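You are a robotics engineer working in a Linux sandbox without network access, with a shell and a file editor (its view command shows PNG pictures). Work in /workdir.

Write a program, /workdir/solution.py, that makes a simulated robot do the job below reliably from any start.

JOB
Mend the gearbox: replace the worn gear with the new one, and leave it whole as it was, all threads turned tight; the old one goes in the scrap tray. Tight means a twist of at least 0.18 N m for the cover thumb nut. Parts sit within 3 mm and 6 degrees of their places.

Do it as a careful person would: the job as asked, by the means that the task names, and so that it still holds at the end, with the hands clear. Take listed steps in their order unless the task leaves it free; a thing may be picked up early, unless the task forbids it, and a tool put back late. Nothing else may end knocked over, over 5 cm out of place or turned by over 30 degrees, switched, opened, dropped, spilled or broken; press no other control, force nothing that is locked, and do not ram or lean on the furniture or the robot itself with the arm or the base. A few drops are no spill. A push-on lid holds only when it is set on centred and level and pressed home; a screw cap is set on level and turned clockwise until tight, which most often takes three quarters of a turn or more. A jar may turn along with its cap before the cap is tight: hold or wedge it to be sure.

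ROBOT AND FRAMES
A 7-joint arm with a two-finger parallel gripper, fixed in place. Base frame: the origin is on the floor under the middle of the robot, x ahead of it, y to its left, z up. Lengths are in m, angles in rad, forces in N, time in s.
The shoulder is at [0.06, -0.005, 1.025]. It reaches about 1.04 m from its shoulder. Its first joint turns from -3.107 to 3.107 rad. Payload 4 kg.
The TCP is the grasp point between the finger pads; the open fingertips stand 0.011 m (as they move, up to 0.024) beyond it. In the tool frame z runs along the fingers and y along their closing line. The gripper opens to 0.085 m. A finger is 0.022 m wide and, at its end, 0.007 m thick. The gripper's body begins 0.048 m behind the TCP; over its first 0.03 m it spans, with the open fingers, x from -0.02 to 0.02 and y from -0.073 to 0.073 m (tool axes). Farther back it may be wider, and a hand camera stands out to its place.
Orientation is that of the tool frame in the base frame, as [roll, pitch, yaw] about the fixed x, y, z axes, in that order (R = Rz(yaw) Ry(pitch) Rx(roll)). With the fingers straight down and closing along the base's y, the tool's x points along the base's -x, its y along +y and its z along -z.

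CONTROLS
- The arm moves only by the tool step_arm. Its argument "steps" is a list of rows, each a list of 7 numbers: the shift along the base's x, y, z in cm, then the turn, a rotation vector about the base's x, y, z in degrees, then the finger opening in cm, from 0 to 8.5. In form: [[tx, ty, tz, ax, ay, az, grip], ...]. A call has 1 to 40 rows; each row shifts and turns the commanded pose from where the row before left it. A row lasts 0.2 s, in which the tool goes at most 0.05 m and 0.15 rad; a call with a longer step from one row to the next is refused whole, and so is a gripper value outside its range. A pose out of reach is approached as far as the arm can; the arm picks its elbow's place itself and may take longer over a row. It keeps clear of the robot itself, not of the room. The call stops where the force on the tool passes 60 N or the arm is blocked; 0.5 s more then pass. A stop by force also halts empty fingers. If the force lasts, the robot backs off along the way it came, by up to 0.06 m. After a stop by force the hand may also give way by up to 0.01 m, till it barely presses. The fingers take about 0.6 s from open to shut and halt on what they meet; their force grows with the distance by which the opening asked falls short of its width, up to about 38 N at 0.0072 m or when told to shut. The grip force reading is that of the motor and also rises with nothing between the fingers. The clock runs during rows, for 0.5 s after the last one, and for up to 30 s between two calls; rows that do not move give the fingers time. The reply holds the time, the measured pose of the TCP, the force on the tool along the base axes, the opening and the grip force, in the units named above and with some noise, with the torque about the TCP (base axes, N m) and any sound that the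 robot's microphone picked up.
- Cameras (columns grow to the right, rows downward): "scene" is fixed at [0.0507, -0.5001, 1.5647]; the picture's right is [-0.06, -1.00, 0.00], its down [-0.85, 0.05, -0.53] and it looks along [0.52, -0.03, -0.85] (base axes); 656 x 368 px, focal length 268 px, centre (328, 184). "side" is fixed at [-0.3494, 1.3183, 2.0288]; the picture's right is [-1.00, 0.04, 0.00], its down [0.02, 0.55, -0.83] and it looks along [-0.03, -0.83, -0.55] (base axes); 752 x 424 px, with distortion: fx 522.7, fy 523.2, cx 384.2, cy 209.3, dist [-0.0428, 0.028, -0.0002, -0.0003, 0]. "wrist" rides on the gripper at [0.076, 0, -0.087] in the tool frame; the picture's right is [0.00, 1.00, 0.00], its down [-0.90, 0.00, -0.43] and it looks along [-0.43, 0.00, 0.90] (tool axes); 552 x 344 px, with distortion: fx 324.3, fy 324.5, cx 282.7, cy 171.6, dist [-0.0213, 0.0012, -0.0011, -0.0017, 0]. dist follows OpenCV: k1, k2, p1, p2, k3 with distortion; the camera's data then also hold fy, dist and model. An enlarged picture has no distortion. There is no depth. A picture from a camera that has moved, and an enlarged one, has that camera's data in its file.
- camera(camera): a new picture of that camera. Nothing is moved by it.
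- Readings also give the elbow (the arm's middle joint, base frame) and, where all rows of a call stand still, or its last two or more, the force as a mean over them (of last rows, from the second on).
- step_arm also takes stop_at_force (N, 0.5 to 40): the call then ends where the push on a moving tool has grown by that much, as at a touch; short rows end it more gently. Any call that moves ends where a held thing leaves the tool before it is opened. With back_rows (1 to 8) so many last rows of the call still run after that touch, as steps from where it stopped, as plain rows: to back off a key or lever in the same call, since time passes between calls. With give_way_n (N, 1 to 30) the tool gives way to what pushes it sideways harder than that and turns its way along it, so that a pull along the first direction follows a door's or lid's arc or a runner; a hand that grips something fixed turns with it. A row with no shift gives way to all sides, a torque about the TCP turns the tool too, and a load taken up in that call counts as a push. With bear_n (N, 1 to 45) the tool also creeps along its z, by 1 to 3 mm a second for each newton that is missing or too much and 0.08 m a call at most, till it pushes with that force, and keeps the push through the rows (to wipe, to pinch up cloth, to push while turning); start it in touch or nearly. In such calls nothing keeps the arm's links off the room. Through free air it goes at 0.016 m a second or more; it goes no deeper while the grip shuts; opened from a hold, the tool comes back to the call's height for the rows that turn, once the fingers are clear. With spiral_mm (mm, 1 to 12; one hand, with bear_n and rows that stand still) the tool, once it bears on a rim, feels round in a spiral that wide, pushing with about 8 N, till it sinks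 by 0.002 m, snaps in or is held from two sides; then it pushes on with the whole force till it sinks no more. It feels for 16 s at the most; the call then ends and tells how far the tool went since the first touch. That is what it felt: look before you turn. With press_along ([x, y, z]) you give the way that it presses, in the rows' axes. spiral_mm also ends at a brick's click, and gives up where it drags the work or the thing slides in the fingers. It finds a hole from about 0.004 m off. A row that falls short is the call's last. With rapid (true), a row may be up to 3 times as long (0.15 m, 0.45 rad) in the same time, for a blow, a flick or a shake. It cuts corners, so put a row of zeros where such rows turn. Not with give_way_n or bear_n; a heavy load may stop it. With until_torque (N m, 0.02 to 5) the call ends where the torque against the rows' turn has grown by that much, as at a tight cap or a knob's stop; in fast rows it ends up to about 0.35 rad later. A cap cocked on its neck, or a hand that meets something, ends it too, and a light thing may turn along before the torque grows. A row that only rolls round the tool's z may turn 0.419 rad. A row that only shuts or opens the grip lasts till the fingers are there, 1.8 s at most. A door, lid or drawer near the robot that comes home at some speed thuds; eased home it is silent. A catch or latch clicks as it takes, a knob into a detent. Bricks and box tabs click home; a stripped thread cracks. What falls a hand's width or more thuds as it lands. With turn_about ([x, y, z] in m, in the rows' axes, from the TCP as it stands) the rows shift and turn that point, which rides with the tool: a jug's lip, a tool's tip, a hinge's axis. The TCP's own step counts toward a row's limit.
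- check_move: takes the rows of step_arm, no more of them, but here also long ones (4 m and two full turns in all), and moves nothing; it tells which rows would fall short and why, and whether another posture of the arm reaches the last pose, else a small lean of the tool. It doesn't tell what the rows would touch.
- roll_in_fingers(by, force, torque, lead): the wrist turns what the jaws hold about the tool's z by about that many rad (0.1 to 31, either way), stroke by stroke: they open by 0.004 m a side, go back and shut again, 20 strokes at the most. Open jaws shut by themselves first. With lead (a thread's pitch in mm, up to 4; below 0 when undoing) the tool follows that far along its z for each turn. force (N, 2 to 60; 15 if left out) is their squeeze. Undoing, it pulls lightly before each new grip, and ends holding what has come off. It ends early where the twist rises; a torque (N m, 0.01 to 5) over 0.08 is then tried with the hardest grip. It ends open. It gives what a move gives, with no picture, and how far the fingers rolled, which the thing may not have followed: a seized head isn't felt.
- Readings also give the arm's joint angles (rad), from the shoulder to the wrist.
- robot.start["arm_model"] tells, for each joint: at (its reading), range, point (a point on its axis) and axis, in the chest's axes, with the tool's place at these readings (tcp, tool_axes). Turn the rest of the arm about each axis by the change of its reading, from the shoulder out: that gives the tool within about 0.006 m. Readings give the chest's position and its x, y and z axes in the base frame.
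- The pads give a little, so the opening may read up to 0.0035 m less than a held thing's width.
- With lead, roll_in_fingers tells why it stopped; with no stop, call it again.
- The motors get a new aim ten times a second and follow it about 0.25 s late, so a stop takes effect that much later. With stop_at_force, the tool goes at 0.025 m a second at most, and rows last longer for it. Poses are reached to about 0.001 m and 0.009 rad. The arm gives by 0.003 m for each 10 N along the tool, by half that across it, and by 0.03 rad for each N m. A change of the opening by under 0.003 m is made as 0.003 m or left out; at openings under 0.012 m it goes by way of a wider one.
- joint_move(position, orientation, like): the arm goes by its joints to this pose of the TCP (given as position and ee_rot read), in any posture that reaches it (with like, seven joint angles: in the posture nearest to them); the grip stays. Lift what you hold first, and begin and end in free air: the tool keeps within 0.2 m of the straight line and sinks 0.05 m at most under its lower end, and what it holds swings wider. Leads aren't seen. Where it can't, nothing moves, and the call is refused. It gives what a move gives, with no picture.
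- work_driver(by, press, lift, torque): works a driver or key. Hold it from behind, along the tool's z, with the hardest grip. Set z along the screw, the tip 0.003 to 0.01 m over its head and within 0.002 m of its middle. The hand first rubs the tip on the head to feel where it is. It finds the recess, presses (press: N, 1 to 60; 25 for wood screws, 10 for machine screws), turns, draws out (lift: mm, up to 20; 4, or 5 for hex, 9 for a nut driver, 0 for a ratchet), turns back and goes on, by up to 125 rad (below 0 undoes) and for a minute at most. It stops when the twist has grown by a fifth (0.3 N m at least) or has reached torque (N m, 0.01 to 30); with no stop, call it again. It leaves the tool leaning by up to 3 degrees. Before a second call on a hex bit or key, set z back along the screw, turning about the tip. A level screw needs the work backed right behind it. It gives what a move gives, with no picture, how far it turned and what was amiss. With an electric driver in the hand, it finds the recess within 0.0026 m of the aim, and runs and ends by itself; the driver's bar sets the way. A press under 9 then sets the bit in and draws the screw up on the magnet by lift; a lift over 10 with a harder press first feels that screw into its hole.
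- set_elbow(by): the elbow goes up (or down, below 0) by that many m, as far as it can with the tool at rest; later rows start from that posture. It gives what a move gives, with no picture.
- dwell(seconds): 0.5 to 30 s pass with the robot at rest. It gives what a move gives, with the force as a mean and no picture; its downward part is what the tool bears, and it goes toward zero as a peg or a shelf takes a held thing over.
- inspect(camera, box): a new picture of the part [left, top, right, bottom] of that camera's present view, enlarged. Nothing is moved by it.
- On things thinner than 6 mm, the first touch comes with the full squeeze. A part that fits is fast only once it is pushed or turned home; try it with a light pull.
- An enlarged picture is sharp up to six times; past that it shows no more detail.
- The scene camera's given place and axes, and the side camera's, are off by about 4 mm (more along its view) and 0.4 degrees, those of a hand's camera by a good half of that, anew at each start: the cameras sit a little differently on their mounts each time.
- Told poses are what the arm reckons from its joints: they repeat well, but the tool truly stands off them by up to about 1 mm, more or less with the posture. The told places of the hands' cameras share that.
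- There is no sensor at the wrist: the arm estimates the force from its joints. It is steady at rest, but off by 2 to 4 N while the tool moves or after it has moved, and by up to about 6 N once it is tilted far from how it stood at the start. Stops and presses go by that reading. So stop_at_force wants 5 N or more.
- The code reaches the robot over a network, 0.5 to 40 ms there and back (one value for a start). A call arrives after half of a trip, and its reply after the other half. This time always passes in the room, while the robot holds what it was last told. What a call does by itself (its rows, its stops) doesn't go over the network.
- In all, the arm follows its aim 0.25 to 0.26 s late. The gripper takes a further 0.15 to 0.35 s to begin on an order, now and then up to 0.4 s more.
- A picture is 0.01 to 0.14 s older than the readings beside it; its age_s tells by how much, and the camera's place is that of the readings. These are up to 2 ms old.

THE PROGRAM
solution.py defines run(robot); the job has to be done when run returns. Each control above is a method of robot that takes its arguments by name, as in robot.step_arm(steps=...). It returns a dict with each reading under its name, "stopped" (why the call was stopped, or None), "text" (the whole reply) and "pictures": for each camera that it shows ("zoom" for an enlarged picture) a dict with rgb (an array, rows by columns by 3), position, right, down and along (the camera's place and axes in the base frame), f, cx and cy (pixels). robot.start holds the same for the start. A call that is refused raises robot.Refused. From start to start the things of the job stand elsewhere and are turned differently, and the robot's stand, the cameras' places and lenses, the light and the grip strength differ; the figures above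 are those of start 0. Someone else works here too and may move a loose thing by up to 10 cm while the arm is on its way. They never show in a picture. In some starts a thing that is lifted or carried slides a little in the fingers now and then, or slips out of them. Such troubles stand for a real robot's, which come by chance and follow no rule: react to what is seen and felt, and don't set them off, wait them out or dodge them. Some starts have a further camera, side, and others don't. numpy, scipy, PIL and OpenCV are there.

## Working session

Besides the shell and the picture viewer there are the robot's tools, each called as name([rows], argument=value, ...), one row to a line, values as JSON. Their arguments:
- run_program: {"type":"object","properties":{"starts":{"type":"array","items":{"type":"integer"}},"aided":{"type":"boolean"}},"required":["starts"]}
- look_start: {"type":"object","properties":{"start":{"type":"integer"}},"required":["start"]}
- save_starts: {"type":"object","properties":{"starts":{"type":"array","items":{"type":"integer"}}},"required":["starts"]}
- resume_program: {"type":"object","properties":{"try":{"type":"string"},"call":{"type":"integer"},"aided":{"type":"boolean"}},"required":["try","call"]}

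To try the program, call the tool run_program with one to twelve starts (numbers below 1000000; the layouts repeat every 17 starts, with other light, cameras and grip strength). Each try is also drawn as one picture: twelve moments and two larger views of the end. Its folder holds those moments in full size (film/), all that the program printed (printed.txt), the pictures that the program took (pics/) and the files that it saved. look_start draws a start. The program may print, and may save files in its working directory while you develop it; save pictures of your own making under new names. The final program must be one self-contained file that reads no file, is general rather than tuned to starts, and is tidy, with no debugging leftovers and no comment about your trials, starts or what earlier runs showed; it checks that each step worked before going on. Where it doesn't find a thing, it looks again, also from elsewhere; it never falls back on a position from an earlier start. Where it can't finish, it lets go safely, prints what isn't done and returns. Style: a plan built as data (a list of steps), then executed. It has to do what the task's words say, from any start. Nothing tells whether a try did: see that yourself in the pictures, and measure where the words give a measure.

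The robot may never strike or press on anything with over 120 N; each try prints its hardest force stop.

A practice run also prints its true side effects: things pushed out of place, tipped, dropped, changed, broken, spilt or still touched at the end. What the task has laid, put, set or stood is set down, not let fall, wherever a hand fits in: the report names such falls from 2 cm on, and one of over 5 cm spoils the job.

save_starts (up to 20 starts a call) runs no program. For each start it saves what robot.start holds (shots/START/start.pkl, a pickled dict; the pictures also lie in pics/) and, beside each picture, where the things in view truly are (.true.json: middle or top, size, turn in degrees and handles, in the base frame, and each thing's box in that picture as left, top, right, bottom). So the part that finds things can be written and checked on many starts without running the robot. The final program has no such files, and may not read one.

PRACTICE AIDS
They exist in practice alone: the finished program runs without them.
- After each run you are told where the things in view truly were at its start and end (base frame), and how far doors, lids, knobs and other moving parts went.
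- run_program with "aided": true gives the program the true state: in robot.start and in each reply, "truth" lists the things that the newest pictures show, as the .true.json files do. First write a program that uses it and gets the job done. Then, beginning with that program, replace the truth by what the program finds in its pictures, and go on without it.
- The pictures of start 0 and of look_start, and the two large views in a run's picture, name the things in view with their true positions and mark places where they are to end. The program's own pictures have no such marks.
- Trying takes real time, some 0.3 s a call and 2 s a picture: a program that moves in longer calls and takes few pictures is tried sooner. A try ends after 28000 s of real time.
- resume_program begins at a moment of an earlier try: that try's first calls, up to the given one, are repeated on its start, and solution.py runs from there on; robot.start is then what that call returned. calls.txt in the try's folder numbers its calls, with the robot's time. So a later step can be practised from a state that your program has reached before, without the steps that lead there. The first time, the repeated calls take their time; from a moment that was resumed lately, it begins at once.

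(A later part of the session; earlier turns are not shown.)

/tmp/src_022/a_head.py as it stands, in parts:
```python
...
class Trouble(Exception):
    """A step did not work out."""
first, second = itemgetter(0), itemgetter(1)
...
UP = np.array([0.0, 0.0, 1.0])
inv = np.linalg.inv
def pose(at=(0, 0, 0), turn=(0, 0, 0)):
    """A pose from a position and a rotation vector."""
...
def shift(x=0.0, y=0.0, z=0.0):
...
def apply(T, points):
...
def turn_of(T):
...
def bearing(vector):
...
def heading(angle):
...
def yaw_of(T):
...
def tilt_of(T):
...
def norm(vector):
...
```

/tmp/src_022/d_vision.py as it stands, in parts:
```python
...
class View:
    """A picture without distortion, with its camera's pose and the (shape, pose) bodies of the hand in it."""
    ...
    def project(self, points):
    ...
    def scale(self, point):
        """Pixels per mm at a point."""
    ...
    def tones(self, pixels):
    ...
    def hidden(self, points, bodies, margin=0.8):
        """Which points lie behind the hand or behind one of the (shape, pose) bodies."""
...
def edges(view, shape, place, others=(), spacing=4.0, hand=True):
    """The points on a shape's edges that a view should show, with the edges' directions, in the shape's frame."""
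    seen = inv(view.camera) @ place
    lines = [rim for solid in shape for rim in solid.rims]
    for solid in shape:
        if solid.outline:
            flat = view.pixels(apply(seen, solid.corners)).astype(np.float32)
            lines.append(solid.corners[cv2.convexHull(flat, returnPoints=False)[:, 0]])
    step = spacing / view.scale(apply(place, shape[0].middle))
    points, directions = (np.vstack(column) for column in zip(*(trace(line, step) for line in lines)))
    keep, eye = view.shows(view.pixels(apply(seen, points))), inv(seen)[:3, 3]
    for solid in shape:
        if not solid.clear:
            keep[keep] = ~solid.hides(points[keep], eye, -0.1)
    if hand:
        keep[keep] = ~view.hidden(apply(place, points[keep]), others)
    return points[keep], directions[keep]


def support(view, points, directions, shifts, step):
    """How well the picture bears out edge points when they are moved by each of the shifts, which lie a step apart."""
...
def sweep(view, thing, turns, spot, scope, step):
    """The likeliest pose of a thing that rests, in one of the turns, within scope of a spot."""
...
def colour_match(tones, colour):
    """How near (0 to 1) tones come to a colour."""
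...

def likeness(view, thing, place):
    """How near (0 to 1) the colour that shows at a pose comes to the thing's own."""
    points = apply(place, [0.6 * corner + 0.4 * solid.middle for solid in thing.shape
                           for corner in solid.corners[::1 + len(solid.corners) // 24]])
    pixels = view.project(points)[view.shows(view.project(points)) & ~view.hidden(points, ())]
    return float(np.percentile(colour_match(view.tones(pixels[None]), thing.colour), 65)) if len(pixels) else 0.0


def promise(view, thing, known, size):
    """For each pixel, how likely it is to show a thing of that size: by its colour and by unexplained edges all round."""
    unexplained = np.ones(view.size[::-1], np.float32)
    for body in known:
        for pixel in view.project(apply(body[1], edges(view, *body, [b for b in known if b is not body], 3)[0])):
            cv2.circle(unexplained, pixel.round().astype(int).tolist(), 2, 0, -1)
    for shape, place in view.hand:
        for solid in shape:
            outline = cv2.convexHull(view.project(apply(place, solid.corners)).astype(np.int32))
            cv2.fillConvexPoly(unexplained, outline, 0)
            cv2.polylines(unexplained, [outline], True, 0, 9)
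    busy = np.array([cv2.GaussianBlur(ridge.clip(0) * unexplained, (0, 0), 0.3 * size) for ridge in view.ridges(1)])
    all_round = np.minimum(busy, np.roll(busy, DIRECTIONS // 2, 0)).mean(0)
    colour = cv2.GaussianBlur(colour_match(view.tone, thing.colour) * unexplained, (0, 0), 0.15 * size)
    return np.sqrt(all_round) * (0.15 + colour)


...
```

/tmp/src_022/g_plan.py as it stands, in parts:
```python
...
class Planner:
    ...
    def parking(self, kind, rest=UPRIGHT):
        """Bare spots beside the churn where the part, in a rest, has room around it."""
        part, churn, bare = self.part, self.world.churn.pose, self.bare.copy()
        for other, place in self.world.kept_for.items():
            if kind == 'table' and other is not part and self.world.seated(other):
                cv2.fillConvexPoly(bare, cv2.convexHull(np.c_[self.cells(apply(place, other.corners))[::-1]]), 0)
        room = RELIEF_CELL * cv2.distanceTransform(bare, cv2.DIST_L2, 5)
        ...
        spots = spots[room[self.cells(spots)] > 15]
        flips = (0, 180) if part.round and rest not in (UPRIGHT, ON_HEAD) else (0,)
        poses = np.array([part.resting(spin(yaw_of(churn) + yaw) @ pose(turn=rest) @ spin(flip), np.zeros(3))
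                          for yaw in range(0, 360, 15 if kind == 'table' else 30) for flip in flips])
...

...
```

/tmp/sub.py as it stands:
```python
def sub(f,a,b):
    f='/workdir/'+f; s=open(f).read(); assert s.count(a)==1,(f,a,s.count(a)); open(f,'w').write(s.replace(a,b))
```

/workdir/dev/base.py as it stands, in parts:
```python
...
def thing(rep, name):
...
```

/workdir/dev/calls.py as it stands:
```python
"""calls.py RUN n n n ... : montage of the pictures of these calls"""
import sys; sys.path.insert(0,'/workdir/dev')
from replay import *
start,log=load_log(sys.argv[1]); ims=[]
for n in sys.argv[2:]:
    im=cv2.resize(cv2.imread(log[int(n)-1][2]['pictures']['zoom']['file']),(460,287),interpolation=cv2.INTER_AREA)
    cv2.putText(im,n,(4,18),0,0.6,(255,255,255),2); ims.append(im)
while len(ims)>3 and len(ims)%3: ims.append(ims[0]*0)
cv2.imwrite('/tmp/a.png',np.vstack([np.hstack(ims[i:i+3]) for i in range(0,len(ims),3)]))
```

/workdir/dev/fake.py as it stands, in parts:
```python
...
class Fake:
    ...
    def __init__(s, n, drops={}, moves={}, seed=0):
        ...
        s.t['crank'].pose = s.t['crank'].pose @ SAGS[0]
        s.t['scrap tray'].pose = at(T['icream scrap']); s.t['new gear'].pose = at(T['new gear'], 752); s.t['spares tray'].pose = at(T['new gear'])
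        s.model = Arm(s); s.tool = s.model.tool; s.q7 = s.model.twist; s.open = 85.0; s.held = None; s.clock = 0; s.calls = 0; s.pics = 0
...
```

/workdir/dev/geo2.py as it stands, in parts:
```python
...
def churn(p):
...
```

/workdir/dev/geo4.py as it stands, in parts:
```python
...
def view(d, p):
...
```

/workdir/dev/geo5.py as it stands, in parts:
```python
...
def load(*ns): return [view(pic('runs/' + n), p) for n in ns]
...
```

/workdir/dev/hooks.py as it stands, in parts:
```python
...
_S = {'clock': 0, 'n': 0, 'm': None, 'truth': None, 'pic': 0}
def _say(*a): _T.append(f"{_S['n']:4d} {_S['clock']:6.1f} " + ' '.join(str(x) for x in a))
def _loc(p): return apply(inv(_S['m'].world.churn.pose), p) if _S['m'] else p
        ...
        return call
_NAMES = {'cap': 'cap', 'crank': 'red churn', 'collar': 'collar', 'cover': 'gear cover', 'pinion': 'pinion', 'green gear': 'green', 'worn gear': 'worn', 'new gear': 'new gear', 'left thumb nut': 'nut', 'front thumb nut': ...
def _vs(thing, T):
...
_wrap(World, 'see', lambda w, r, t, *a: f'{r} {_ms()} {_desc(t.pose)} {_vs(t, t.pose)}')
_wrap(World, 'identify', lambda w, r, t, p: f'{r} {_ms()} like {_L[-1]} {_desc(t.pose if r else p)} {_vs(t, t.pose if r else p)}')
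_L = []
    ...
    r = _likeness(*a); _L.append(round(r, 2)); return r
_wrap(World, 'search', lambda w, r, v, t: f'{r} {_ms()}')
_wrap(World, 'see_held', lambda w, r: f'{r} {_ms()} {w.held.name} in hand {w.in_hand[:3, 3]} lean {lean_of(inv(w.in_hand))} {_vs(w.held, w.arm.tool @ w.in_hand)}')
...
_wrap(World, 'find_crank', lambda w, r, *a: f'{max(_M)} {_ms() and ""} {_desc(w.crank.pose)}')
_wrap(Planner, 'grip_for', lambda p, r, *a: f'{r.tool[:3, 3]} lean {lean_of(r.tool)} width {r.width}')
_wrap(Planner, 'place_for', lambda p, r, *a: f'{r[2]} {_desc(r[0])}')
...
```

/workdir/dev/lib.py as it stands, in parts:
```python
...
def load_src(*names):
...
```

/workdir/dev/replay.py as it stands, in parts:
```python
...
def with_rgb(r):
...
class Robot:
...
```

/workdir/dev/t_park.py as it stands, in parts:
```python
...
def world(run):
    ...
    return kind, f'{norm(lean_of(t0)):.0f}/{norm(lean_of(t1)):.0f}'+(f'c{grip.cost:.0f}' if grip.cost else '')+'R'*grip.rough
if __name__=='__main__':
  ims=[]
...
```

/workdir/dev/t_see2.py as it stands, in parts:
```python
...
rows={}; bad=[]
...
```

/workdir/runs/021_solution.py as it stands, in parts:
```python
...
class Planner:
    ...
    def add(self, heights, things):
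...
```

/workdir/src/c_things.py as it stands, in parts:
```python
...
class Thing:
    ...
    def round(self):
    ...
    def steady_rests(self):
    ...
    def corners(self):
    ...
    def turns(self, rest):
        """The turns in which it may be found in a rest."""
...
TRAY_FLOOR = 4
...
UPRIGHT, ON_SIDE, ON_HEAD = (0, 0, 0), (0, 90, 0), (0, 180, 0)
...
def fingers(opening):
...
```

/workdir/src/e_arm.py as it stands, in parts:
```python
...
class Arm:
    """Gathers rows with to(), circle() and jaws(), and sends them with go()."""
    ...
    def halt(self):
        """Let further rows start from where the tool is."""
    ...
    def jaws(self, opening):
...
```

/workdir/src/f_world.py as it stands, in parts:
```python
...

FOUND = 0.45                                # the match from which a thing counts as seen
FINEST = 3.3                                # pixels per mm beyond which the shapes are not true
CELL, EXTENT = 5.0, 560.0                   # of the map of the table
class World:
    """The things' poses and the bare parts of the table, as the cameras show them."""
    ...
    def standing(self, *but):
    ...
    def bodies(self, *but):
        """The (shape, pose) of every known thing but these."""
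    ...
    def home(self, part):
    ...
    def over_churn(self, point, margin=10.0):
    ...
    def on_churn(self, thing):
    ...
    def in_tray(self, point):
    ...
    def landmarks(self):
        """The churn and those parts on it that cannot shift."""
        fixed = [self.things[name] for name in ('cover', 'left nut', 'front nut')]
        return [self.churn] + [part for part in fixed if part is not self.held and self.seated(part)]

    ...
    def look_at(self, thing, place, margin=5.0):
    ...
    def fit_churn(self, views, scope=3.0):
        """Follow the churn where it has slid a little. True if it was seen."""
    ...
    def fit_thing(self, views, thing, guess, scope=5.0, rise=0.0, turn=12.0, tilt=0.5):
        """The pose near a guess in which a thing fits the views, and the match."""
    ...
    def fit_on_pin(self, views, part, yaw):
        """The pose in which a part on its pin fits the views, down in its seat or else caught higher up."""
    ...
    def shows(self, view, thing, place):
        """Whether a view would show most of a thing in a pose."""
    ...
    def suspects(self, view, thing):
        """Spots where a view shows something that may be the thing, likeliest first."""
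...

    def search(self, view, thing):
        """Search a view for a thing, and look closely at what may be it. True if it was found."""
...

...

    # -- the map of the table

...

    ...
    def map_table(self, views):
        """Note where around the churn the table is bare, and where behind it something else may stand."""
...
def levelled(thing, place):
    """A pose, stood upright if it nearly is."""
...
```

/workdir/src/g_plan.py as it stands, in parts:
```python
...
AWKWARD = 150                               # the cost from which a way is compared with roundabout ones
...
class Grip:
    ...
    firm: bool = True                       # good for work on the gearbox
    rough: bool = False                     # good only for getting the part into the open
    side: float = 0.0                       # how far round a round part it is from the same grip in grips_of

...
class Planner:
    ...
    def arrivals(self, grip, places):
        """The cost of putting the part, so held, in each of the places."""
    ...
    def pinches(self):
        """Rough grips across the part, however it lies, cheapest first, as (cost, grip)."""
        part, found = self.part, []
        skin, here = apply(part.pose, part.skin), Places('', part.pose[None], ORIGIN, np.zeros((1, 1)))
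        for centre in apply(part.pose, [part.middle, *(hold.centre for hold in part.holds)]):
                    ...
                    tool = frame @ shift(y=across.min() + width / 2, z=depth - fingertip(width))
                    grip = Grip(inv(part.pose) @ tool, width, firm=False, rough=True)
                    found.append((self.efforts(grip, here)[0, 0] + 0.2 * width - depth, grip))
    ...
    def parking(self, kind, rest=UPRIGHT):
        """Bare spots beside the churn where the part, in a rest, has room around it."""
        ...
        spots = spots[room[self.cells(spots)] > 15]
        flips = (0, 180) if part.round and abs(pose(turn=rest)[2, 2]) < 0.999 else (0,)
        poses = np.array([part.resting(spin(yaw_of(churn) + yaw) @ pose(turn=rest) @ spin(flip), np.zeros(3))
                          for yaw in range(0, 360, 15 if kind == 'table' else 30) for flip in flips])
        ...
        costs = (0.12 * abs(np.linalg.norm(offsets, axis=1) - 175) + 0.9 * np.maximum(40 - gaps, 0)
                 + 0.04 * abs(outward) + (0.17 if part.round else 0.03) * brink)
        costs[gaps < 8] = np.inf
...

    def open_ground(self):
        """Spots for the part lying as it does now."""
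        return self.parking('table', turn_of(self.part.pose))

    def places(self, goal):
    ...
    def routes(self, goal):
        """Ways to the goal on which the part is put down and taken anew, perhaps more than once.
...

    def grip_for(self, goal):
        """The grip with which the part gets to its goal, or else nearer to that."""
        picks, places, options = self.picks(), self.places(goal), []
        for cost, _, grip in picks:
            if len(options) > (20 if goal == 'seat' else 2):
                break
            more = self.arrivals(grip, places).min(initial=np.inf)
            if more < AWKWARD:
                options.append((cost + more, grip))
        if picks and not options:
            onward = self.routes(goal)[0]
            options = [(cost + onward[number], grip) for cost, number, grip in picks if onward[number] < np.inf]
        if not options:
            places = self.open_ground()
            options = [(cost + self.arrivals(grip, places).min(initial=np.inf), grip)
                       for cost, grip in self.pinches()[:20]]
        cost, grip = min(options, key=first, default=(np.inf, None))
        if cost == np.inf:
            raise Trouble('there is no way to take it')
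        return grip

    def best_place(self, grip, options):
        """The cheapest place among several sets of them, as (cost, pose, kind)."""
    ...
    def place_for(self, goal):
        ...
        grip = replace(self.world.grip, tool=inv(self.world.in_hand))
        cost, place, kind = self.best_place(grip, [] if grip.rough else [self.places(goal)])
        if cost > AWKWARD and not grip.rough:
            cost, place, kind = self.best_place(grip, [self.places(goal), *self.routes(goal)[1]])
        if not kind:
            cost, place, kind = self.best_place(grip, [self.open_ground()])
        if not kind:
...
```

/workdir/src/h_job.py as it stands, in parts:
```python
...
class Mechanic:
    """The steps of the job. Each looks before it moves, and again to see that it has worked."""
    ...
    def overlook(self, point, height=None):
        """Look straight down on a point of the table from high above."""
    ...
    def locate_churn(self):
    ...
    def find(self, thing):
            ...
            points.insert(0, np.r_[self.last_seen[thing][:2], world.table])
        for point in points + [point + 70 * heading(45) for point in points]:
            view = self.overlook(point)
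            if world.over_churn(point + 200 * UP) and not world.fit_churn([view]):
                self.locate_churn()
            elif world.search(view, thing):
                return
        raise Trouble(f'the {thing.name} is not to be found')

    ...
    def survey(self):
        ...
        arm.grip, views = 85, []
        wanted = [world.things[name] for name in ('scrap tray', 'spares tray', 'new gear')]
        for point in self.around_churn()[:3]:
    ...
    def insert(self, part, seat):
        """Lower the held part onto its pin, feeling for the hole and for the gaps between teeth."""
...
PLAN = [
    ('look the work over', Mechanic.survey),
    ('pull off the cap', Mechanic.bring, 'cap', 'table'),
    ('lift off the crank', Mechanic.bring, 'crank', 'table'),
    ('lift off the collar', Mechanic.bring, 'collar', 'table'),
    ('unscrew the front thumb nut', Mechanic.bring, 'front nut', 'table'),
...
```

View /tmp/b.png

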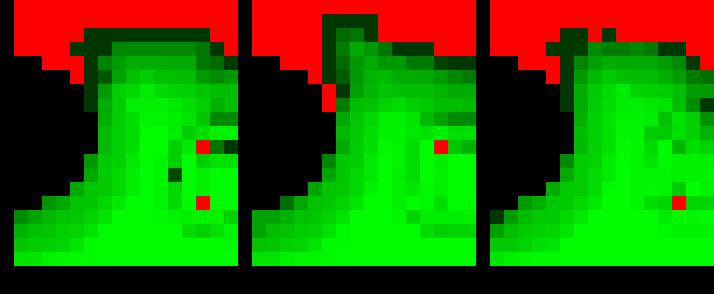

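```bash
cd /workdir; pkill -f t_drop; python - <<'E'
import sys; sys.path.insert(0,'/tmp')
from sub import sub
s=open('/workdir/src/g_plan.py').read()
a=s.index('    def grip_for(self, goal):'); b=s.index('    def best_place(')
s=s[:a]+'''    def grip_for(self, goal):
        """The grip with which the part gets to its goal, or else nearer to that."""
        picks, places, options = self.picks(), self.places(goal), []
        for cost, _, grip in picks:
            if len(options) > (20 if goal == 'seat' else 2):
                break
            more = self.arrivals(grip, places).min(initial=np.inf)
            if more < AWKWARD:
                options.append((cost + more, grip))
        if not options:
            onward, stations = self.routes(goal)
            options = [(cost + onward[number], grip) for cost, number, grip in picks if onward[number] < np.inf]
        if not options:
            options = [(cost + self.best_place(grip, [places, *stations, *self.makeshift(goal)])[0], grip)
                       for cost, grip in self.pinches()[:20]]
        cost, grip = min(options, key=first, default=(np.inf, None))
        if cost == np.inf:
            raise Trouble('there is no way to take it')
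        return grip

'''+s[b:]
a=s.index('        cost, place, kind = self.best_place(grip, [] if'); b=s.index("        if not kind:\n            raise Trouble('there is no place")
s=s[:a]+'''        places = self.places(goal)
        cost, place, kind = self.best_place(grip, [places])
        if cost > AWKWARD:
            cost, place, kind = self.best_place(grip, [places, *self.routes(goal)[1], *self.makeshift(goal)])
'''+s[b:]
open('/workdir/src/g_plan.py','w').write(s)
sub('src/g_plan.py','''    def open_ground(self):
        """Spots for the part lying as it does now."""
        return self.parking('table', turn_of(self.part.pose))
''','''    def makeshift(self, goal):
        """The places that will do for a part that is only to be out of the way and cannot be stood up."""
        options = [self.parking('table', rest) for rest in self.part.steady_rests[1:] if goal == 'table']
        return [replace(places, costs=places.costs + 5 * AWKWARD) for places in options]
''')
sub('src/g_plan.py','''        flips = (0, 180) if part.round and abs(pose(turn=rest)[2, 2]) < 0.999 else (0,)
''','''        flips = (0, 180) if part.round and rest not in (UPRIGHT, ON_HEAD) else (0,)
''')
sub('src/g_plan.py','''grip = Grip(inv(part.pose) @ tool, width, firm=False, rough=True)''','''grip = Grip(inv(part.pose) @ tool, width, firm=False, rough=True, side=side)''')
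sub('src/g_plan.py','''        part, found = self.part, []
        skin,''','''        part, found, side = self.part, [], bearing(self.part.pose[2]) * self.part.round
        skin,''')
sub('src/g_plan.py','''    rough: bool = False                     # good only for getting the part into the open
''','''    rough: bool = False                     # not at one of the part's holds, so that the part may shift
''')
sub('src/g_plan.py','0.04 * abs(outward)','0.12 * np.maximum(outward, 0)')
sub('src/g_plan.py','''        for cost, _, grip in picks:
''','''        for cost, _, grip in picks[:400]:
''')
E
export OMP_NUM_THREADS=1 OPENBLAS_NUM_THREADS=1
(SEED=1 timeout 3000 python dev/t_drop.py 022_start22 > /tmp/d1.txt 2>&1 &) ; SEED=2 V=1 ONLY=pinion timeout 570 python dev/t_drop.py 022_start22 022_start13 022_start24 022_start19| cut -c1-300
```

```text
start22 ['pinion', 'table'] (0, 0, 0) [121. -17.] ['tab8/8'] 1s
start22 ['pinion', 'table'] (0, 102, 0) [124.  16.] ['way15/15R', 'tab27/69'] 16s
start22 ['pinion', 'seat'] (0, 0, 0) [ 30. 124.] ['FAIL nogrip'] 5s
start22 ['pinion', 'seat'] (0, 102, 0) [155.   6.] ['way0/0R', 'way27/69', 'sea8/7'] 20s
start13 ['pinion', 'table'] (0, 0, 0) [141.  45.] ['tab0/0'] 1s
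start13 ['pinion', 'table'] (0, 102, 0) [170. -68.] ['tab27/69'] 1s
start13 ['pinion', 'seat'] (0, 0, 0) [116. -95.] ['sea0/0'] 0s
start13 ['pinion', 'seat'] (0, 102, 0) [ 176. -120.] ['way27/69', 'sea0/0'] 12s
start24 ['pinion', 'table'] (0, 0, 0) [-136.   40.] ['tab0/0'] 1s
start24 ['pinion', 'table'] (0, 102, 0) [-84. 108.] ['FAIL nogrip'] 7s
start24 ['pinion', 'seat'] (0, 0, 0) [-94.  82.] ['way68/62c20', 'sea0/0'] 11s
start24 ['pinion', 'seat'] (0, 102, 0) [-186.   59.] ['way26/25', 'way27/69', 'sea0/0'] 18s
start19 ['pinion', 'table'] (0, 0, 0) [-165.   28.] ['tab0/0'] 1s
start19 ['pinion', 'table'] (0, 102, 0) [-161.   92.] ['way27/25', 'tab27/69'] 17s
start19 ['pinion', 'seat'] (0, 0, 0) [-107.   60.] ['sea0/0'] 1s
start19 ['pinion', 'seat'] (0, 102, 0) [-116.   68.] ['way15/15R', 'way27/69', 'sea0/0'] 27s
pinion (0, 0) 7/8; pinion (0, 102) 7/8; 
```

```bash
cd /workdir; cat > dev/harvest_search.py <<'E'
"""records every search and identify of the runs, with the truth"""
import sys; sys.path.insert(0,'/workdir/dev')
from replay import *
for run in sys.argv[1:]:
    f=f'/workdir/runs/{run}/searches.pkl'
    if os.path.exists(f): continue
    m = types.ModuleType('sol'); sys.modules['sol'] = m; G = m.__dict__
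    exec(compile(open(f'/workdir/runs/{run.split("_")[0]}_solution.py').read(), 'sol', 'exec'), G)
    rb=Robot(run,10**9); out=[]; W=G['World']
    def state(w,thing):
        t=G['_S']['truth']; t=t['things'] if isinstance(t,dict) else t
        return dict(run=run,n=rb.n,name=[k for k,v in w.things.items() if v is thing][0],poses={k:v.pose for k,v in w.things.items()},
            held=[k for k,v in w.things.items() if v is w.held],in_hand=w.in_hand,maps=(w.map_middle,w.top,w.bare,w.blocked),wood=getattr(w,'wood',None),
            tool=w.arm.tool,opening=w.arm.opening,mount=w.mount,crank_turn=w.crank_turn,truth=t)
    look=W.look
    def new_look(w,*a,**k):
        v=look(w,*a,**k); v.src=(rb.log[rb.n-1][2]['pictures']['zoom'],v.f); return v
    W.look=new_look
    search,identify=W.search,W.identify
    def new_search(w,view,thing):
        c=dict(state(w,thing),kind='search',pic=view.src,camera=view.camera); out.append(c); c['ok']=search(w,view,thing); return c['ok']
    def new_identify(w,thing,place,*a):
        c=dict(state(w,thing),kind='identify',guess=place); c['ok']=identify(w,thing,place,*a); c['pic']=(rb.log[rb.n-1][2]['pictures']['zoom'],None); c['got']=thing.pose
        t=G['_S']['truth']; c['truth']=t['things'] if isinstance(t,dict) else t; out.append(c); return c['ok']
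    W.search,W.identify=new_search,new_identify
    os.chdir('/tmp'); buf=io.StringIO()
    try:
        with contextlib.redirect_stdout(buf): G['run'](rb)
    except Stop: pass
    os.chdir('/workdir'); pickle.dump((rb.start,out),open(f,'wb')); print(run,len(out),rb.n,len(rb.log),flush=True)
E
export OMP_NUM_THREADS=1 OPENBLAS_NUM_THREADS=1
timeout 575 python dev/harvest_search.py 022_start{26,19,24,12}; cat /tmp/d1.txt | cut -c1-900; python - <<'E'
import pickle
s,o=pickle.load(open('/workdir/runs/022_start26/searches.pkl','rb'))
print([t for t in o[-1]['truth'] if 'pinion' in t['name']])
E
```

```text
022_start26 92 269 269
022_start19 18 386 386
start22 ['green gear', 'table'] (0, 90, 0) [126.  35.] ['FAIL nogrip'] 13s
start22 ['new gear', 'seat'] (0, 90, 0) [-125.  -79.] ['FAIL nogrip'] 5s
[{'name': 'brass drive pinion', 'centre': [0.333, -0.538, 0.767], 'size': [0.033, 0.033, 0.07], 'yaw': -137.0, 'tilt': 85, 'foot_top_z': [0.747, 0.786]}]
```

```bash
cd /workdir; pgrep -af "python" | cut -c1-120; cat /tmp/d1.txt | cut -c1-900; ls runs/022_start*/searches.pkl
```

```text
start22 ['green gear', 'table'] (0, 90, 0) [126.  35.] ['FAIL nogrip'] 13s
start22 ['new gear', 'seat'] (0, 90, 0) [-125.  -79.] ['FAIL nogrip'] 5s
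cap (0, 0) 2/2; cap (0, 90) 2/2; cap (0, 180) 2/2; crank (0, 0) 2/2; crank (90, 0) 2/2; crank (-90, 0) 2/2; collar (0, 0) 2/2; collar (0, 90) 2/2; thumb nut (0, 0) 4/4; thumb nut (0, 90) 4/4; thumb nut (0, 180) 4/4; cover (0, 0) 2/2; pinion (0, 0) 2/2; pinion (0, 102) 2/2; green gear (0, 0) 2/2; green gear (0, 90) 1/2; green gear (0, 142) 2/2; green gear (0, 180) 2/2; worn gear (0, 90) 1/1; new gear (0, 90) 0/1; new gear (0, 150) 1/1; new gear (0, 180) 1/1; 
runs/022_start19/searches.pkl
runs/022_start26/searches.pkl
```

```bash
cd /workdir; export OMP_NUM_THREADS=1 OPENBLAS_NUM_THREADS=1
(nohup python dev/harvest_search.py 022_start{24,12,11,22} > /tmp/h.txt 2>&1 &)
python - <<'E'
import sys; sys.path.insert(0,'/tmp')
from sub import sub
sub('src/d_vision.py','''    if hand:
        keep[keep] = ~view.hidden(apply(place, points[keep]), others)
    return points[keep], directions[keep]
''','''    if hand:
        keep[keep] = ~view.hidden(apply(place, points[keep]), others)
    points, directions = points[keep], directions[keep]
    apart = np.sort(np.unique(view.pixels(apply(seen, points)) // (0.8 * spacing) @ (1, 1e4), return_index=True)[1])
    return points[apart], directions[apart]
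''')
s=open('/workdir/src/d_vision.py').read()
a=s.index('def likeness('); b=s.index('def promise(')
s=s[:a]+'''def likeness(view, shape, place, colour):
    """How near (0 to 1) what shows of a shape comes to a colour."""
    points = apply(place, [0.6 * corner + 0.4 * solid.middle for solid in shape if not solid.clear
                           for corner in solid.corners[::1 + len(solid.corners) // 24]])
    pixels = view.project(points)[view.shows(view.project(points)) & ~view.hidden(points, ())]
    return float(np.percentile(colour_match(view.tones(pixels[None]), colour), 65)) if len(pixels) else 0.0


'''+s[b:]
open('/workdir/src/d_vision.py','w').write(s)
s=open('/workdir/src/f_world.py').read()
a=s.index('    def search(self'); b=s.index('    # -- the map of the table')
s=s[:a]+'''    def evidence(self, view, thing, place, match):
        """How much speaks for a thing in a pose: its edges borne out, and its colour rather than the table's."""
        own, wood = (likeness(view, thing.shape, place, colour) for colour in (thing.colour, self.wood))
        edge_count = len(edges(view, thing.shape, place, self.bodies(thing))[0])
        return (match - 0.25) * math.sqrt(edge_count) * (0.3 + own) * (1 if own > wood else 0.5)

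    def candidates(self, view, thing):
        """The poses in which a view may show a thing, likeliest first."""
        step, spots, found = max(2.0, thing.radius / 18), self.suspects(view, thing), []
        others = [other for other in self.standing(thing, self.churn) if bool(other.holds) == bool(thing.holds)]
        guesses = [sweep(view, thing, thing.turns(rest), spot, 0.6 * thing.radius, step)
                   for spot in spots for rest in (UPRIGHT, *thing.rests)]
        guesses += [shift(z=height) @ self.home(thing) for height in (0, thing.mouth) if thing.holds]
        for guess in guesses:
            apart = [norm(apply(other.pose, other.middle) - apply(guess, thing.middle))
                     > 0.5 * min(other.radius, thing.radius, 20) for other in others]
            if all(apart) and self.shows(view, thing, guess):
                place, match = self.fit_thing([view], thing, guess, step, turn=4, tilt=2 if thing.holds else 0.1)
                if match > 0.3:
                    found.append((self.evidence(view, thing, place, match), place))
        return [place for _, place in sorted(found, key=first, reverse=True)]

    def search(self, view, thing):
        """Search a view for a thing, and look closely at what may be it. True if it was found."""
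        tried = []
        for place in self.candidates(view, thing):
            middle = apply(place, thing.middle)
            if len(tried) < 3 and all(norm(middle - other) > 6 for other in tried):
                tried.append(middle)
                if self.identify(thing, place):
                    return True
        return False

    def identify(self, thing, place):
        """Look closely at what lies near a pose. True if it is the thing, whose pose is then noted."""
        view, found = self.look_at(thing, place, 10), []
        spot = np.r_[apply(place, thing.middle)[:2], apply(place, thing.corners)[:, 2].min()]
        rise = 4 * self.over_churn(spot + 5 * UP)
        if not rise:
            spot[2] = self.table + TRAY_FLOOR * self.in_tray(spot) * bool(thing.holds)
        for guess in place, *(sweep(view, thing, thing.turns(rest), spot, 7, 1.4) for rest in (UPRIGHT, *thing.rests)):
            place, match = self.fit_thing([view], thing, guess, 2, rise, turn=6, tilt=4 if thing.holds else 0.1)
            match -= 0.02 * max(abs(apply(place, thing.corners)[:, 2].min() - spot[2]) - 4 - 2 * rise, 0)
            found.append((self.evidence(view, thing, place, match), match, place))
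        _, match, place = max(found, key=first)
        if thing.holds and rise and tilt_of(place) < 20 and norm((place - self.home(thing))[:2, 3]) < 12:
            pinned, nearly = self.fit_on_pin([view], thing, yaw_of(place))
            if nearly > match - 0.08:
                place, match = pinned, nearly
        rivals = [self.wood] + [other.colour for other in self.things.values() if other.shape is thing.shape]
        own, *others = (likeness(view, thing.shape, place, colour) for colour in (thing.colour, *rivals))
        if match < FOUND + 0.05 or own < max(0.15 if thing.holds else 0.55, *others) or not self.shows(view, thing, place):
            return False
        thing.pose = levelled(thing, place)
        return True

'''+s[b:]
open('/workdir/src/f_world.py','w').write(s)
sub('dev/hooks.py',"like {_L[-1]}","like {_L[-4:]}")
E
cat > dev/t_search.py <<'E'
"""t_search.py 'glob' [s|i] [name]: ranks of the true pose in recorded searches; verdicts on recorded identify pictures"""
import sys; sys.path.insert(0,'/workdir/dev')
from replay import *
SRC = sorted(f[:-3] for f in os.listdir('/workdir/src') if f.endswith('.py'))
N=load_src(*SRC); globals().update({k:v for k,v in N.items() if k not in('run','replay')})
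NAMES={'cap':'cap','crank':'red churn','collar':'collar','cover':'gear cover','pinion':'pinion','green gear':'green','worn gear':'worn','new gear':'new gear','left nut':'nut','front nut':'nut','scrap tray':'icream scrap','spares tray':'spares'}
def setup(start,c):
    class Rb: pass
    rb=Rb(); rb.start=start; arm=Arm(rb); w=World(rb,arm); arm.tool,arm.opening,w.mount,w.crank_turn=c['tool'],c['opening'],c['mount'],c['crank_turn']
    for k,p in c['poses'].items(): w.things[k].pose=p
    w.map_middle,w.top,w.bare,w.blocked=c['maps']
    if c['held']: w.held,w.in_hand=w.things[c['held'][0]],c['in_hand']
    pic=with_rgb({'pictures':{'zoom':c['pic'][0]}})['pictures']['zoom']; cam=arm.tool@w.mount
    f=c['pic'][1]
    if f is None:
        whole=View(w.lenses['wrist'],cam); f=whole.f*FINEST/whole.scale(apply(c['guess'],w.things[c['name']].middle))
    v=View(pic,cam,[(fingers(round(arm.opening)),arm.tool)],f); w.look_at=lambda *a: v
    return w,v
def wood(start,cases):
    c=[c for c in cases if c['kind']=='search'][0]
    if c.get('wood') is not None: return c['wood']
    w,v=setup(start,c); w.map_table([v]); return w.wood
def truth(w,c):
    t=w.things[c['name']]; known=[apply(o.pose,o.middle) for o in w.standing(t) if o.shape is t.shape and 'nut' in c['name']]
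    xs=[(np.array(x.get('centre',x.get('top')))*1000,x.get('tilt',0) or 0) for x in c['truth'] if NAMES[c['name']] in x['name']]
    return [x for x in xs if all(norm(x[0]-k)>6 for k in known)]
def err(t,place,tr):
    if not tr: return 999,0
    tilt=tilt_of(place)
    return min((norm(apply(place,t.middle)-p),min(abs(tilt-a),abs(tilt+a-180)) if t.name=='collar' else abs(tilt-a)) for p,a in tr)
if __name__=='__main__':
  kind={'s':'search','i':'identify'}[sys.argv[2]]; only=sys.argv[3] if len(sys.argv)>3 else ''; tot=good=0; V=os.environ.get('V')
  for f in sorted(glob.glob(f'/workdir/runs/{sys.argv[1]}/searches.pkl')):
    start,cases=pickle.load(open(f,'rb')); wd=wood(start,cases); seen=[]
    for c in cases:
        if c['kind']!=kind or only not in c['name'] or (not only and c['name'] in ('scrap tray','spares tray','new gear') and c['n']<30): continue
        key=(c['name'],*np.round(c['tool'][:3,3]/8),*(np.round(c['guess'][:3,3]/8) if kind=='identify' else ()))
        if key in seen: continue
        seen.append(key); w,v=setup(start,c); w.wood=wd; t=w.things[c['name']]; tr=truth(w,c); t0=time.time()
        where=f"{c['run'][2:].replace('_start','/')} {c['n']} {c['name']} "+(f"{apply(inv(w.churn.pose),tr[0][0]).round()} t{tr[0][1]}" if tr else '-')
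        vis=bool(tr) and bool(v.shows(v.project(tr[0][0]),12)) and not v.hidden(tr[0][0][None]+t.middle[2]*UP*.5,w.bodies(t),0)[0]
        if kind=='search':
            if not vis: continue
            E=[err(t,p,tr) for p in w.candidates(v,t)]; rank=next((i for i,e in enumerate(E) if e[0]<8),-1); ok=0<=rank<3
            msg=f'rank {rank} {np.round(E[rank]) if rank>=0 else ""} {time.time()-t0:.0f}s'; show=rank!=0
        else:
            t.pose=None; r=w.identify(t,c['guess']); near=err(t,c['guess'],tr)[0]<9
            e=err(t,t.pose,tr) if r else None; ok=(e[0]<5 and e[1]<10) if r else not near
            msg=f'{r} was {c["ok"]} near {near} {np.round(e,1) if r else ""}'; show=not ok
        tot+=1; good+=ok
        if show or V: print(where,msg,flush=True)
  print(good,'of',tot)
E
V=1 timeout 400 python dev/t_search.py '022_*' s;  timeout 170 python dev/t_search.py '022_*' i
```

```text
2/19 173 green gear [-125.  -59.   15.] t0 rank 0 [2. 0.] 11s
2/19 272 front nut [-176. -136.    8.] t180 rank 0 [2. 0.] 1s
2/26 143 worn gear [127. -32.  14.] t150 rank 0 [4. 0.] 10s
2/26 148 worn gear [127. -32.  14.] t150 rank 0 [2. 0.] 17s
2/26 152 worn gear [127. -32.  14.] t150 rank 0 [2. 0.] 13s
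2/26 156 worn gear [127. -32.  14.] t150 rank 0 [2. 0.] 13s
2/26 160 worn gear [127. -32.  14.] t150 rank 0 [2. 0.] 12s
2/26 183 worn gear [127. -32.  14.] t150 rank 0 [4. 0.] 12s
2/26 189 worn gear [127. -32.  14.] t150 rank 0 [2. 0.] 12s
2/26 199 worn gear [126. -32.  14.] t150 rank 0 [2. 0.] 11s
2/26 213 worn gear [126. -32.  14.] t150 rank -1  14s
2/26 217 worn gear [126. -32.  14.] t150 rank -1  13s
2/26 221 worn gear [126. -32.  14.] t150 rank 0 [3. 0.] 14s
11 of 13
2/19 266 front nut [-176. -136.    8.] t180 True was False near False [303.2  89.7]
2/19 267 front nut [-176. -136.    8.] t180 True was True near False [303.   89.6]
44 of 46
```

```bash
cd /workdir; python dev/calls.py 022_start19 265 266 267 && cp /tmp/a.png /tmp/a1.png; python dev/calls.py 022_start26 213 217 221; python -c "
import cv2,numpy as np
cv2.imwrite('/tmp/a.png',np.vstack([cv2.imread('/tmp/a1.png'),cv2.imread('/tmp/a.png')]))"; awk '$1>=263 && $1<=300' runs/022_start19/trace.txt | grep "identify\|place_for\|see front" | cut -c1-190 | sed 's/  */ /g'; cat /tmp/h.txt
```

```text
 267 630.3 identify front thumb nut False [0.51, 0.24, 0.21, 0.36, 0.36, 0.46, 0.3] like 0.06 [ 21.5 36.8 153. ] yaw 135.4 tilt 0.1 | est-true [83. 49.6 -0.4] dyaw 0.0 true tilt 0 (0.6s
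 268 630.3 identify front thumb nut True [0.57, 0.46, 0.34, 0.59, 0.29] like 0.49 [ 18.4 37.4 166.7] yaw 116.8 tilt 90.5 | est-true [83.4 43.1 5.2] dyaw -0.5 true tilt 0 (0.7s)
 271 651.3 see front thumb nut False [0.38] [ 18.4 37.4 166.7] yaw 116.8 tilt 90.5 | est-true [84. 43.1 5.2] dyaw -0.5 true tilt 0 (0.1s)
 273 651.3 identify front thumb nut True [0.89, 0.62, 0.63, 0.44, 0.63] like 0.96 [-176. -135. 15.9] yaw -44.6 tilt 178.9 | est-true [ 0.6 1. -0.4] dyaw -0.0 true tilt 180 (0.5s)
 275 675.5 see front thumb nut True [0.75] [-177.5 -136.4 15.9] yaw -44.6 tilt 179.0 | est-true [-1. -0.4 -0.4] dyaw -0.0 true tilt 180 (0.1s)
 278 680.1 place_for seat way station [-143.7 -135. 16.1] yaw 141.5 tilt 99.9 (16.4s)
 286 710.7 see front thumb nut True [0.81] [-146. -133.8 13.5] yaw -30.0 tilt 89.8 | est-true [-0.1 0.1 1.1] dyaw 0.3 true tilt 90 (0.1s)
 289 728.7 see front thumb nut True [0.74] [-144.6 -133.7 13.2] yaw -34.0 tilt 89.9 | est-true [1.3 0.3 0.8] dyaw 0.1 true tilt 90 (0.1s)
 292 733.5 place_for seat way station [195.6 -27.6 2.6] yaw 150.0 tilt 20.0 (15.6s)
 299 763.3 see front thumb nut True [0.8] [197.2 -27.9 0. ] yaw 150.0 tilt 0.0 | est-true [-0.4 0.7 -0.4] dyaw -0.4 true tilt 0 (0.1s)
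022_start24 11 349 349Traceback (most recent call last):
  File "/workdir/dev/calls.py", line 6, in <module>
    im=cv2.resize(cv2.imread(log[int(n)-1][2]['pictures']['zoom']['file']),(460,287),interpolation=cv2.INTER_AREA)
                             ~~~~~~~~~~~~~~~~~~~~~~~~~~~~^^^^^^^^
KeyError: 'zoom'
Traceback (most recent call last):
  File "<string>", line 3, in <module>
    cv2.imwrite('/tmp/a.png',np.vstack([cv2.imread('/tmp/a1.png'),cv2.imread('/tmp/a.png')]))
                             ~~~~~~~~~^^^^^^^^^^^^^^^^^^^^^^^^^^^^^^^^^^^^^^^^^^^^^^^^^^^^^^
ValueError: all the input array dimensions except for the concatenation axis must match exactly, but along dimension 1, the array at index 0 has size 1683 and the array at index 1 has size 1380
```

View /tmp/a.png

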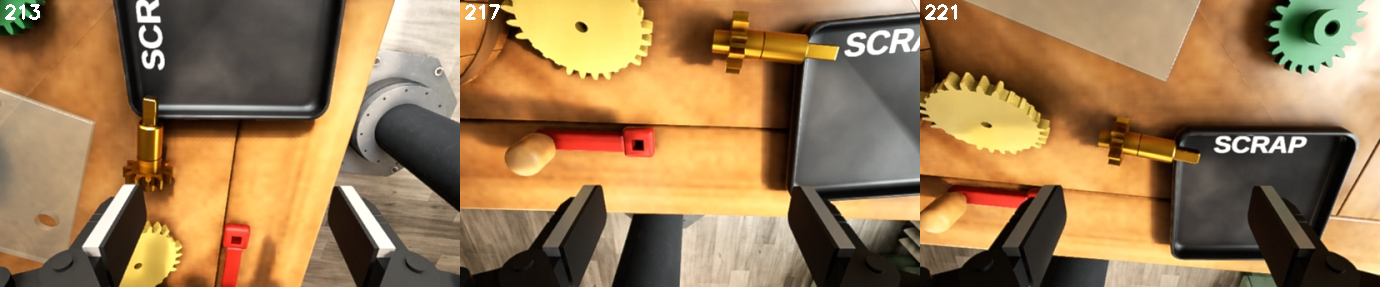

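```bash
cd /workdir; pkill -f harvest_search; python - <<'E'
import sys; sys.path.insert(0,'/tmp')
from sub import sub
sub('src/f_world.py','''    def search(self, view, thing):
        """Search a view for a thing, and look closely at what may be it. True if it was found."""''','''    def search(self, view, thing, least=SURE):
        """Search a view for a thing, and look closely at what may be it. True if it was found."""''')
sub('src/f_world.py','if self.identify(thing, place):','if self.identify(thing, place, least):')
sub('src/f_world.py','def identify(self, thing, place):','def identify(self, thing, place, least=SURE):')
sub('src/f_world.py','''        if match < FOUND + 0.05 or own < max(0.15 if thing.holds else 0.55, *others) or not self.shows(view, thing, place):
''','''        if match < least or own < max(0.15 if thing.holds else 0.55, *others) or not self.shows(view, thing, place):
''')
sub('src/f_world.py','''FOUND = 0.45                                # the match from which a thing counts as seen
''','''FOUND, SURE = 0.45, 0.6                     # the match from which a thing counts as seen: where expected, and elsewhere
''')
sub('src/h_job.py','''        for point in points + [point + 70 * heading(45) for point in points]:
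            view = self.overlook(point)
            if world.over_churn(point + 200 * UP) and not world.fit_churn([view]):
                self.locate_churn()
            elif world.search(view, thing):
                return
''','''        for aside, least in (0, SURE), (70, FOUND + 0.05):
            for point in np.add(points, aside * heading(45)):
                view = self.overlook(point)
                if world.over_churn(point + 200 * UP) and not world.fit_churn([view]):
                    self.locate_churn()
                elif world.search(view, thing, least):
                    return
''')
sub('dev/hooks.py',"lambda w, r, t, p: f'{r}","lambda w, r, t, p, *a: f'{r}")
sub('dev/hooks.py',"lambda w, r, v, t: f'{r}","lambda w, r, v, t, *a: f'{r}")
sub('dev/hooks.py',"width {r.width}')","width {r.width:.0f} cost {r.cost} {\"ROUGH\" * r.rough}')")
sub('dev/harvest_search.py',"def new_search(w,view,thing):","def new_search(w,view,thing,*a):")
sub('dev/harvest_search.py',"search(w,view,thing); return","search(w,view,thing,*a); return")
E
cat > dev/lab.py <<'E'


# ================= DROP LAB =================
_LAB = {'armed': False, 'rng': None}
LAB_P, TRIES = 0.3, 7
_go0 = Arm.go
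def _go(self, **options):
    m = _S['m']
    if _LAB['armed'] and m.world.held and not options and len(self.rows) > 7 and any(r[2] > 1 for r in self.rows[:3] + [[0, 0, 2 * (norm(self.rows[3][:2]) > 1)]]):
        _LAB['armed'] = False
        k = int(_LAB['rng'].integers(1, min(9, len(self.rows) - 3)))
        wide = round(min(self.opening + 12, 85) / 10, 2)
        self.rows = self.rows[:k] + [r[:6] + [wide] for r in self.rows[k:k + 3]] + [[0.0] * 6 + [wide]] * 2
        _go0(self)
        self.halt(); self.jaws(0); _go0(self)
        _say('FORCED DROP', m.world.held.name, _loc(self.tool[:3, 3]))
        raise Trouble('forced drop')
    return _go0(self, **options)
Arm.go = _go
_bring0 = Mechanic.bring
def _bring(m, name, goal):
    if _LAB['rng'] is None: _LAB['rng'] = np.random.default_rng(int(m.world.churn.pose[0, 3] * 1000) % 100000)
    _LAB['armed'] = _LAB['rng'].uniform() < LAB_P
    try: _bring0(m, name, goal)
    except Trouble as e:
        _say('LAB FAIL', name, goal); print('LAB FAIL', name, goal)
        if m.world.held or (goal == 'seat' and name in ('pinion', 'cover', 'collar', 'crank')) or (goal != 'seat' and m.world.things[name].pose is not None and m.world.on_churn(m.world.things[name])): raise
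PLAN[:] = [(st[0], _bring, *st[2:]) if len(st) > 2 else st for st in PLAN]
_print = print
def print(*a):
    _say('PRINT', *a)
    if not str(a[0]).startswith(('Done', 'cap:', 'crank:', 'collar:', 'cover:', 'pinion:', 'green gear:', 'worn gear:', 'new gear:', 'left thumb nut:', 'front thumb nut:')): _print(*[str(x)[:700 if 'Trace' in str(x) or 'File' in str(x) else 60] for x in a])
E
export OMP_NUM_THREADS=1 OPENBLAS_NUM_THREADS=1
(timeout 560 python -u dev/fake.py 0 "{1:(1,(115,20,0)),6:(2,(150,-60,0)),12:(1,(-130,-30,0))}" > /tmp/f0.txt 2>&1 &); sed -n 1,12p dev/t_see2.py | cut -c1-200;  N=6 timeout 500 python dev/t_see2.py '021_start*' | tail -32 | cut -c1-170; grep -v "^Done" /tmp/f0.txt | cut -c1-150 | head -50
```

```text
"""t_see2.py GLOB [filters]: summary of see / see_held with the current code against the truth; lists outliers"""
import sys; sys.path.insert(0,'/workdir/dev')
from harvest import *
G=load_src('a_head','b_solids','c_things','d_vision','e_arm','f_world'); globals().update({k:v for k,v in G.items() if k not in('run','replay')})
G=G['fit'].__globals__
runs=[os.path.basename(r) for g in sys.argv[1].split(',') for r in sorted(glob.glob('runs/'+g))]; want=sys.argv[2:]
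M=[]; f0=G['fit']
def f1(*a,**k):
    r=f0(*a,**k); M.append(round(r[1],2)); return r
G['fit']=f1
rows={}; bad=[]
for run in runs:
cap    see         n  27 match min 0.78 med 0.85 err med [-0.04  0.41  0.27] sd [0.58 0.72 0.61] tilt sd 0.8 t 0.1
cap    see_held    n  29 match min 0.58 med 0.75 err med [-0.32  0.09 -0.48] sd [0.78 0.61 1.59] tilt sd 1.8 t 0.1
collar see         n  19 match min 0.78 med 0.85 err med [0.1  0.19 0.43] sd [0.51 0.48 0.58] tilt sd 0.0 t 0.1
collar see_held    n  16 match min 0.70 med 0.77 err med [-0.06  0.16 -0.52] sd [0.56 0.65 0.78] tilt sd 0.5 t 0.1
cover  see         n  22 match min 0.70 med 0.81 err med [-0.12  0.06  0.52] sd [0.34 0.57 0.76] tilt sd 0.1 t 0.3
cover  see_held    n  10 match min 0.70 med 0.80 err med [-0.26  0.02  0.05] sd [0.59 0.54 0.9 ] tilt sd 0.5 t 0.3
crank  see         n  23 match min 0.73 med 0.83 err med [ 0.16 -0.04 -0.09] sd [0.53 0.52 0.7 ] tilt sd 0.6 t 0.3
crank  see_held    n  14 match min 0.77 med 0.86 err med [-0.21 -0.2  -0.66] sd [0.84 0.5  1.45] tilt sd 0.7 t 0.2
gear   see         n  35 match min 0.70 med 0.84 err med [0.01 0.32 0.34] sd [0.56 0.44 0.54] tilt sd 0.0 t 0.2
gear   see_held    n  30 match min 0.76 med 0.81 err med [ 0.36  0.17 -0.31] sd [0.55 0.51 0.61] tilt sd 0.5 t 0.2
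nut    see         n  48 match min 0.75 med 0.81 err med [-0.16  0.01  0.35] sd [0.58 0.61 0.64] tilt sd 0.0 t 0.1
nut    see_held    n  29 match min 0.67 med 0.80 err med [ 0.04  0.03 -0.29] sd [0.87 0.5  1.15] tilt sd 0.4 t 0.1
pinion see         n  20 match min 0.77 med 0.86 err med [ 0.15 -0.04 -0.21] sd [0.4  0.56 0.51] tilt sd 0.1 t 0.2
pinion see_held    n  10 match min 0.70 med 0.77 err med [-0.17  0.22 -1.05] sd [0.45 0.44 1.17] tilt sd 0.4 t 0.2
pinion see_pinion  n   6 match min 0.68 med 0.73 err med [-0.12  0.06 -0.24] sd [0.54 0.69 0.49] tilt sd 0.3 t 0.3
tray   see         n   5 match min 0.57 med 0.63 err med [3.66 1.13 1.1 ] sd [3.77 0.75 0.95] tilt sd 1.8 t 0.3
   021_start0 150 scrap tray see True [0.7] err [-0.68 -0.14  1.76] dyaw 0.4 tilt 0.2/0
   021_start0 191 pinion see_held True [0.8] err [-0.87  0.34  1.44] dyaw -0.7 tilt 0.6/1
   021_start1  49 crank see_held True [0.85] err [-0.16 -0.69  0.16] dyaw 0.3 tilt 0.4/3
   021_start10  40 crank see_held True [0.88] err [ 0.81 -0.96  1.73] dyaw 0.1 tilt 0.8/3
   021_start16 188 scrap tray see True [0.61] err [ 7.8  -0.09  1.1 ] dyaw 0.4 tilt 0.1/0
   021_start2  27 cap see_held True [0.63] err [0.21 2.06 2.77] dyaw 0.2 tilt 0.2/1
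19 outliers
   FAKE: dropped cap
cap: the held thing left the tool
   t=90 cpu=34 release cap [-148.28  -63.63    0.26] 0 tilt 0 lean 38 twist -133
   t=109 cpu=36 release crank [ 159.37 -135.79    0.26] -15 tilt 0 lean 0 twist -81
   t=128 cpu=37 release collar [169.76  63.66   0.23] -15 tilt 0 lean 0 twist -72
   t=200 cpu=39 release front thumb nut [180.26 -74.36   0.21] 105 tilt 0 lean 0 twist -16
   FAKE: dropped left thumb nut
left thumb nut: the held thing left the tool
```

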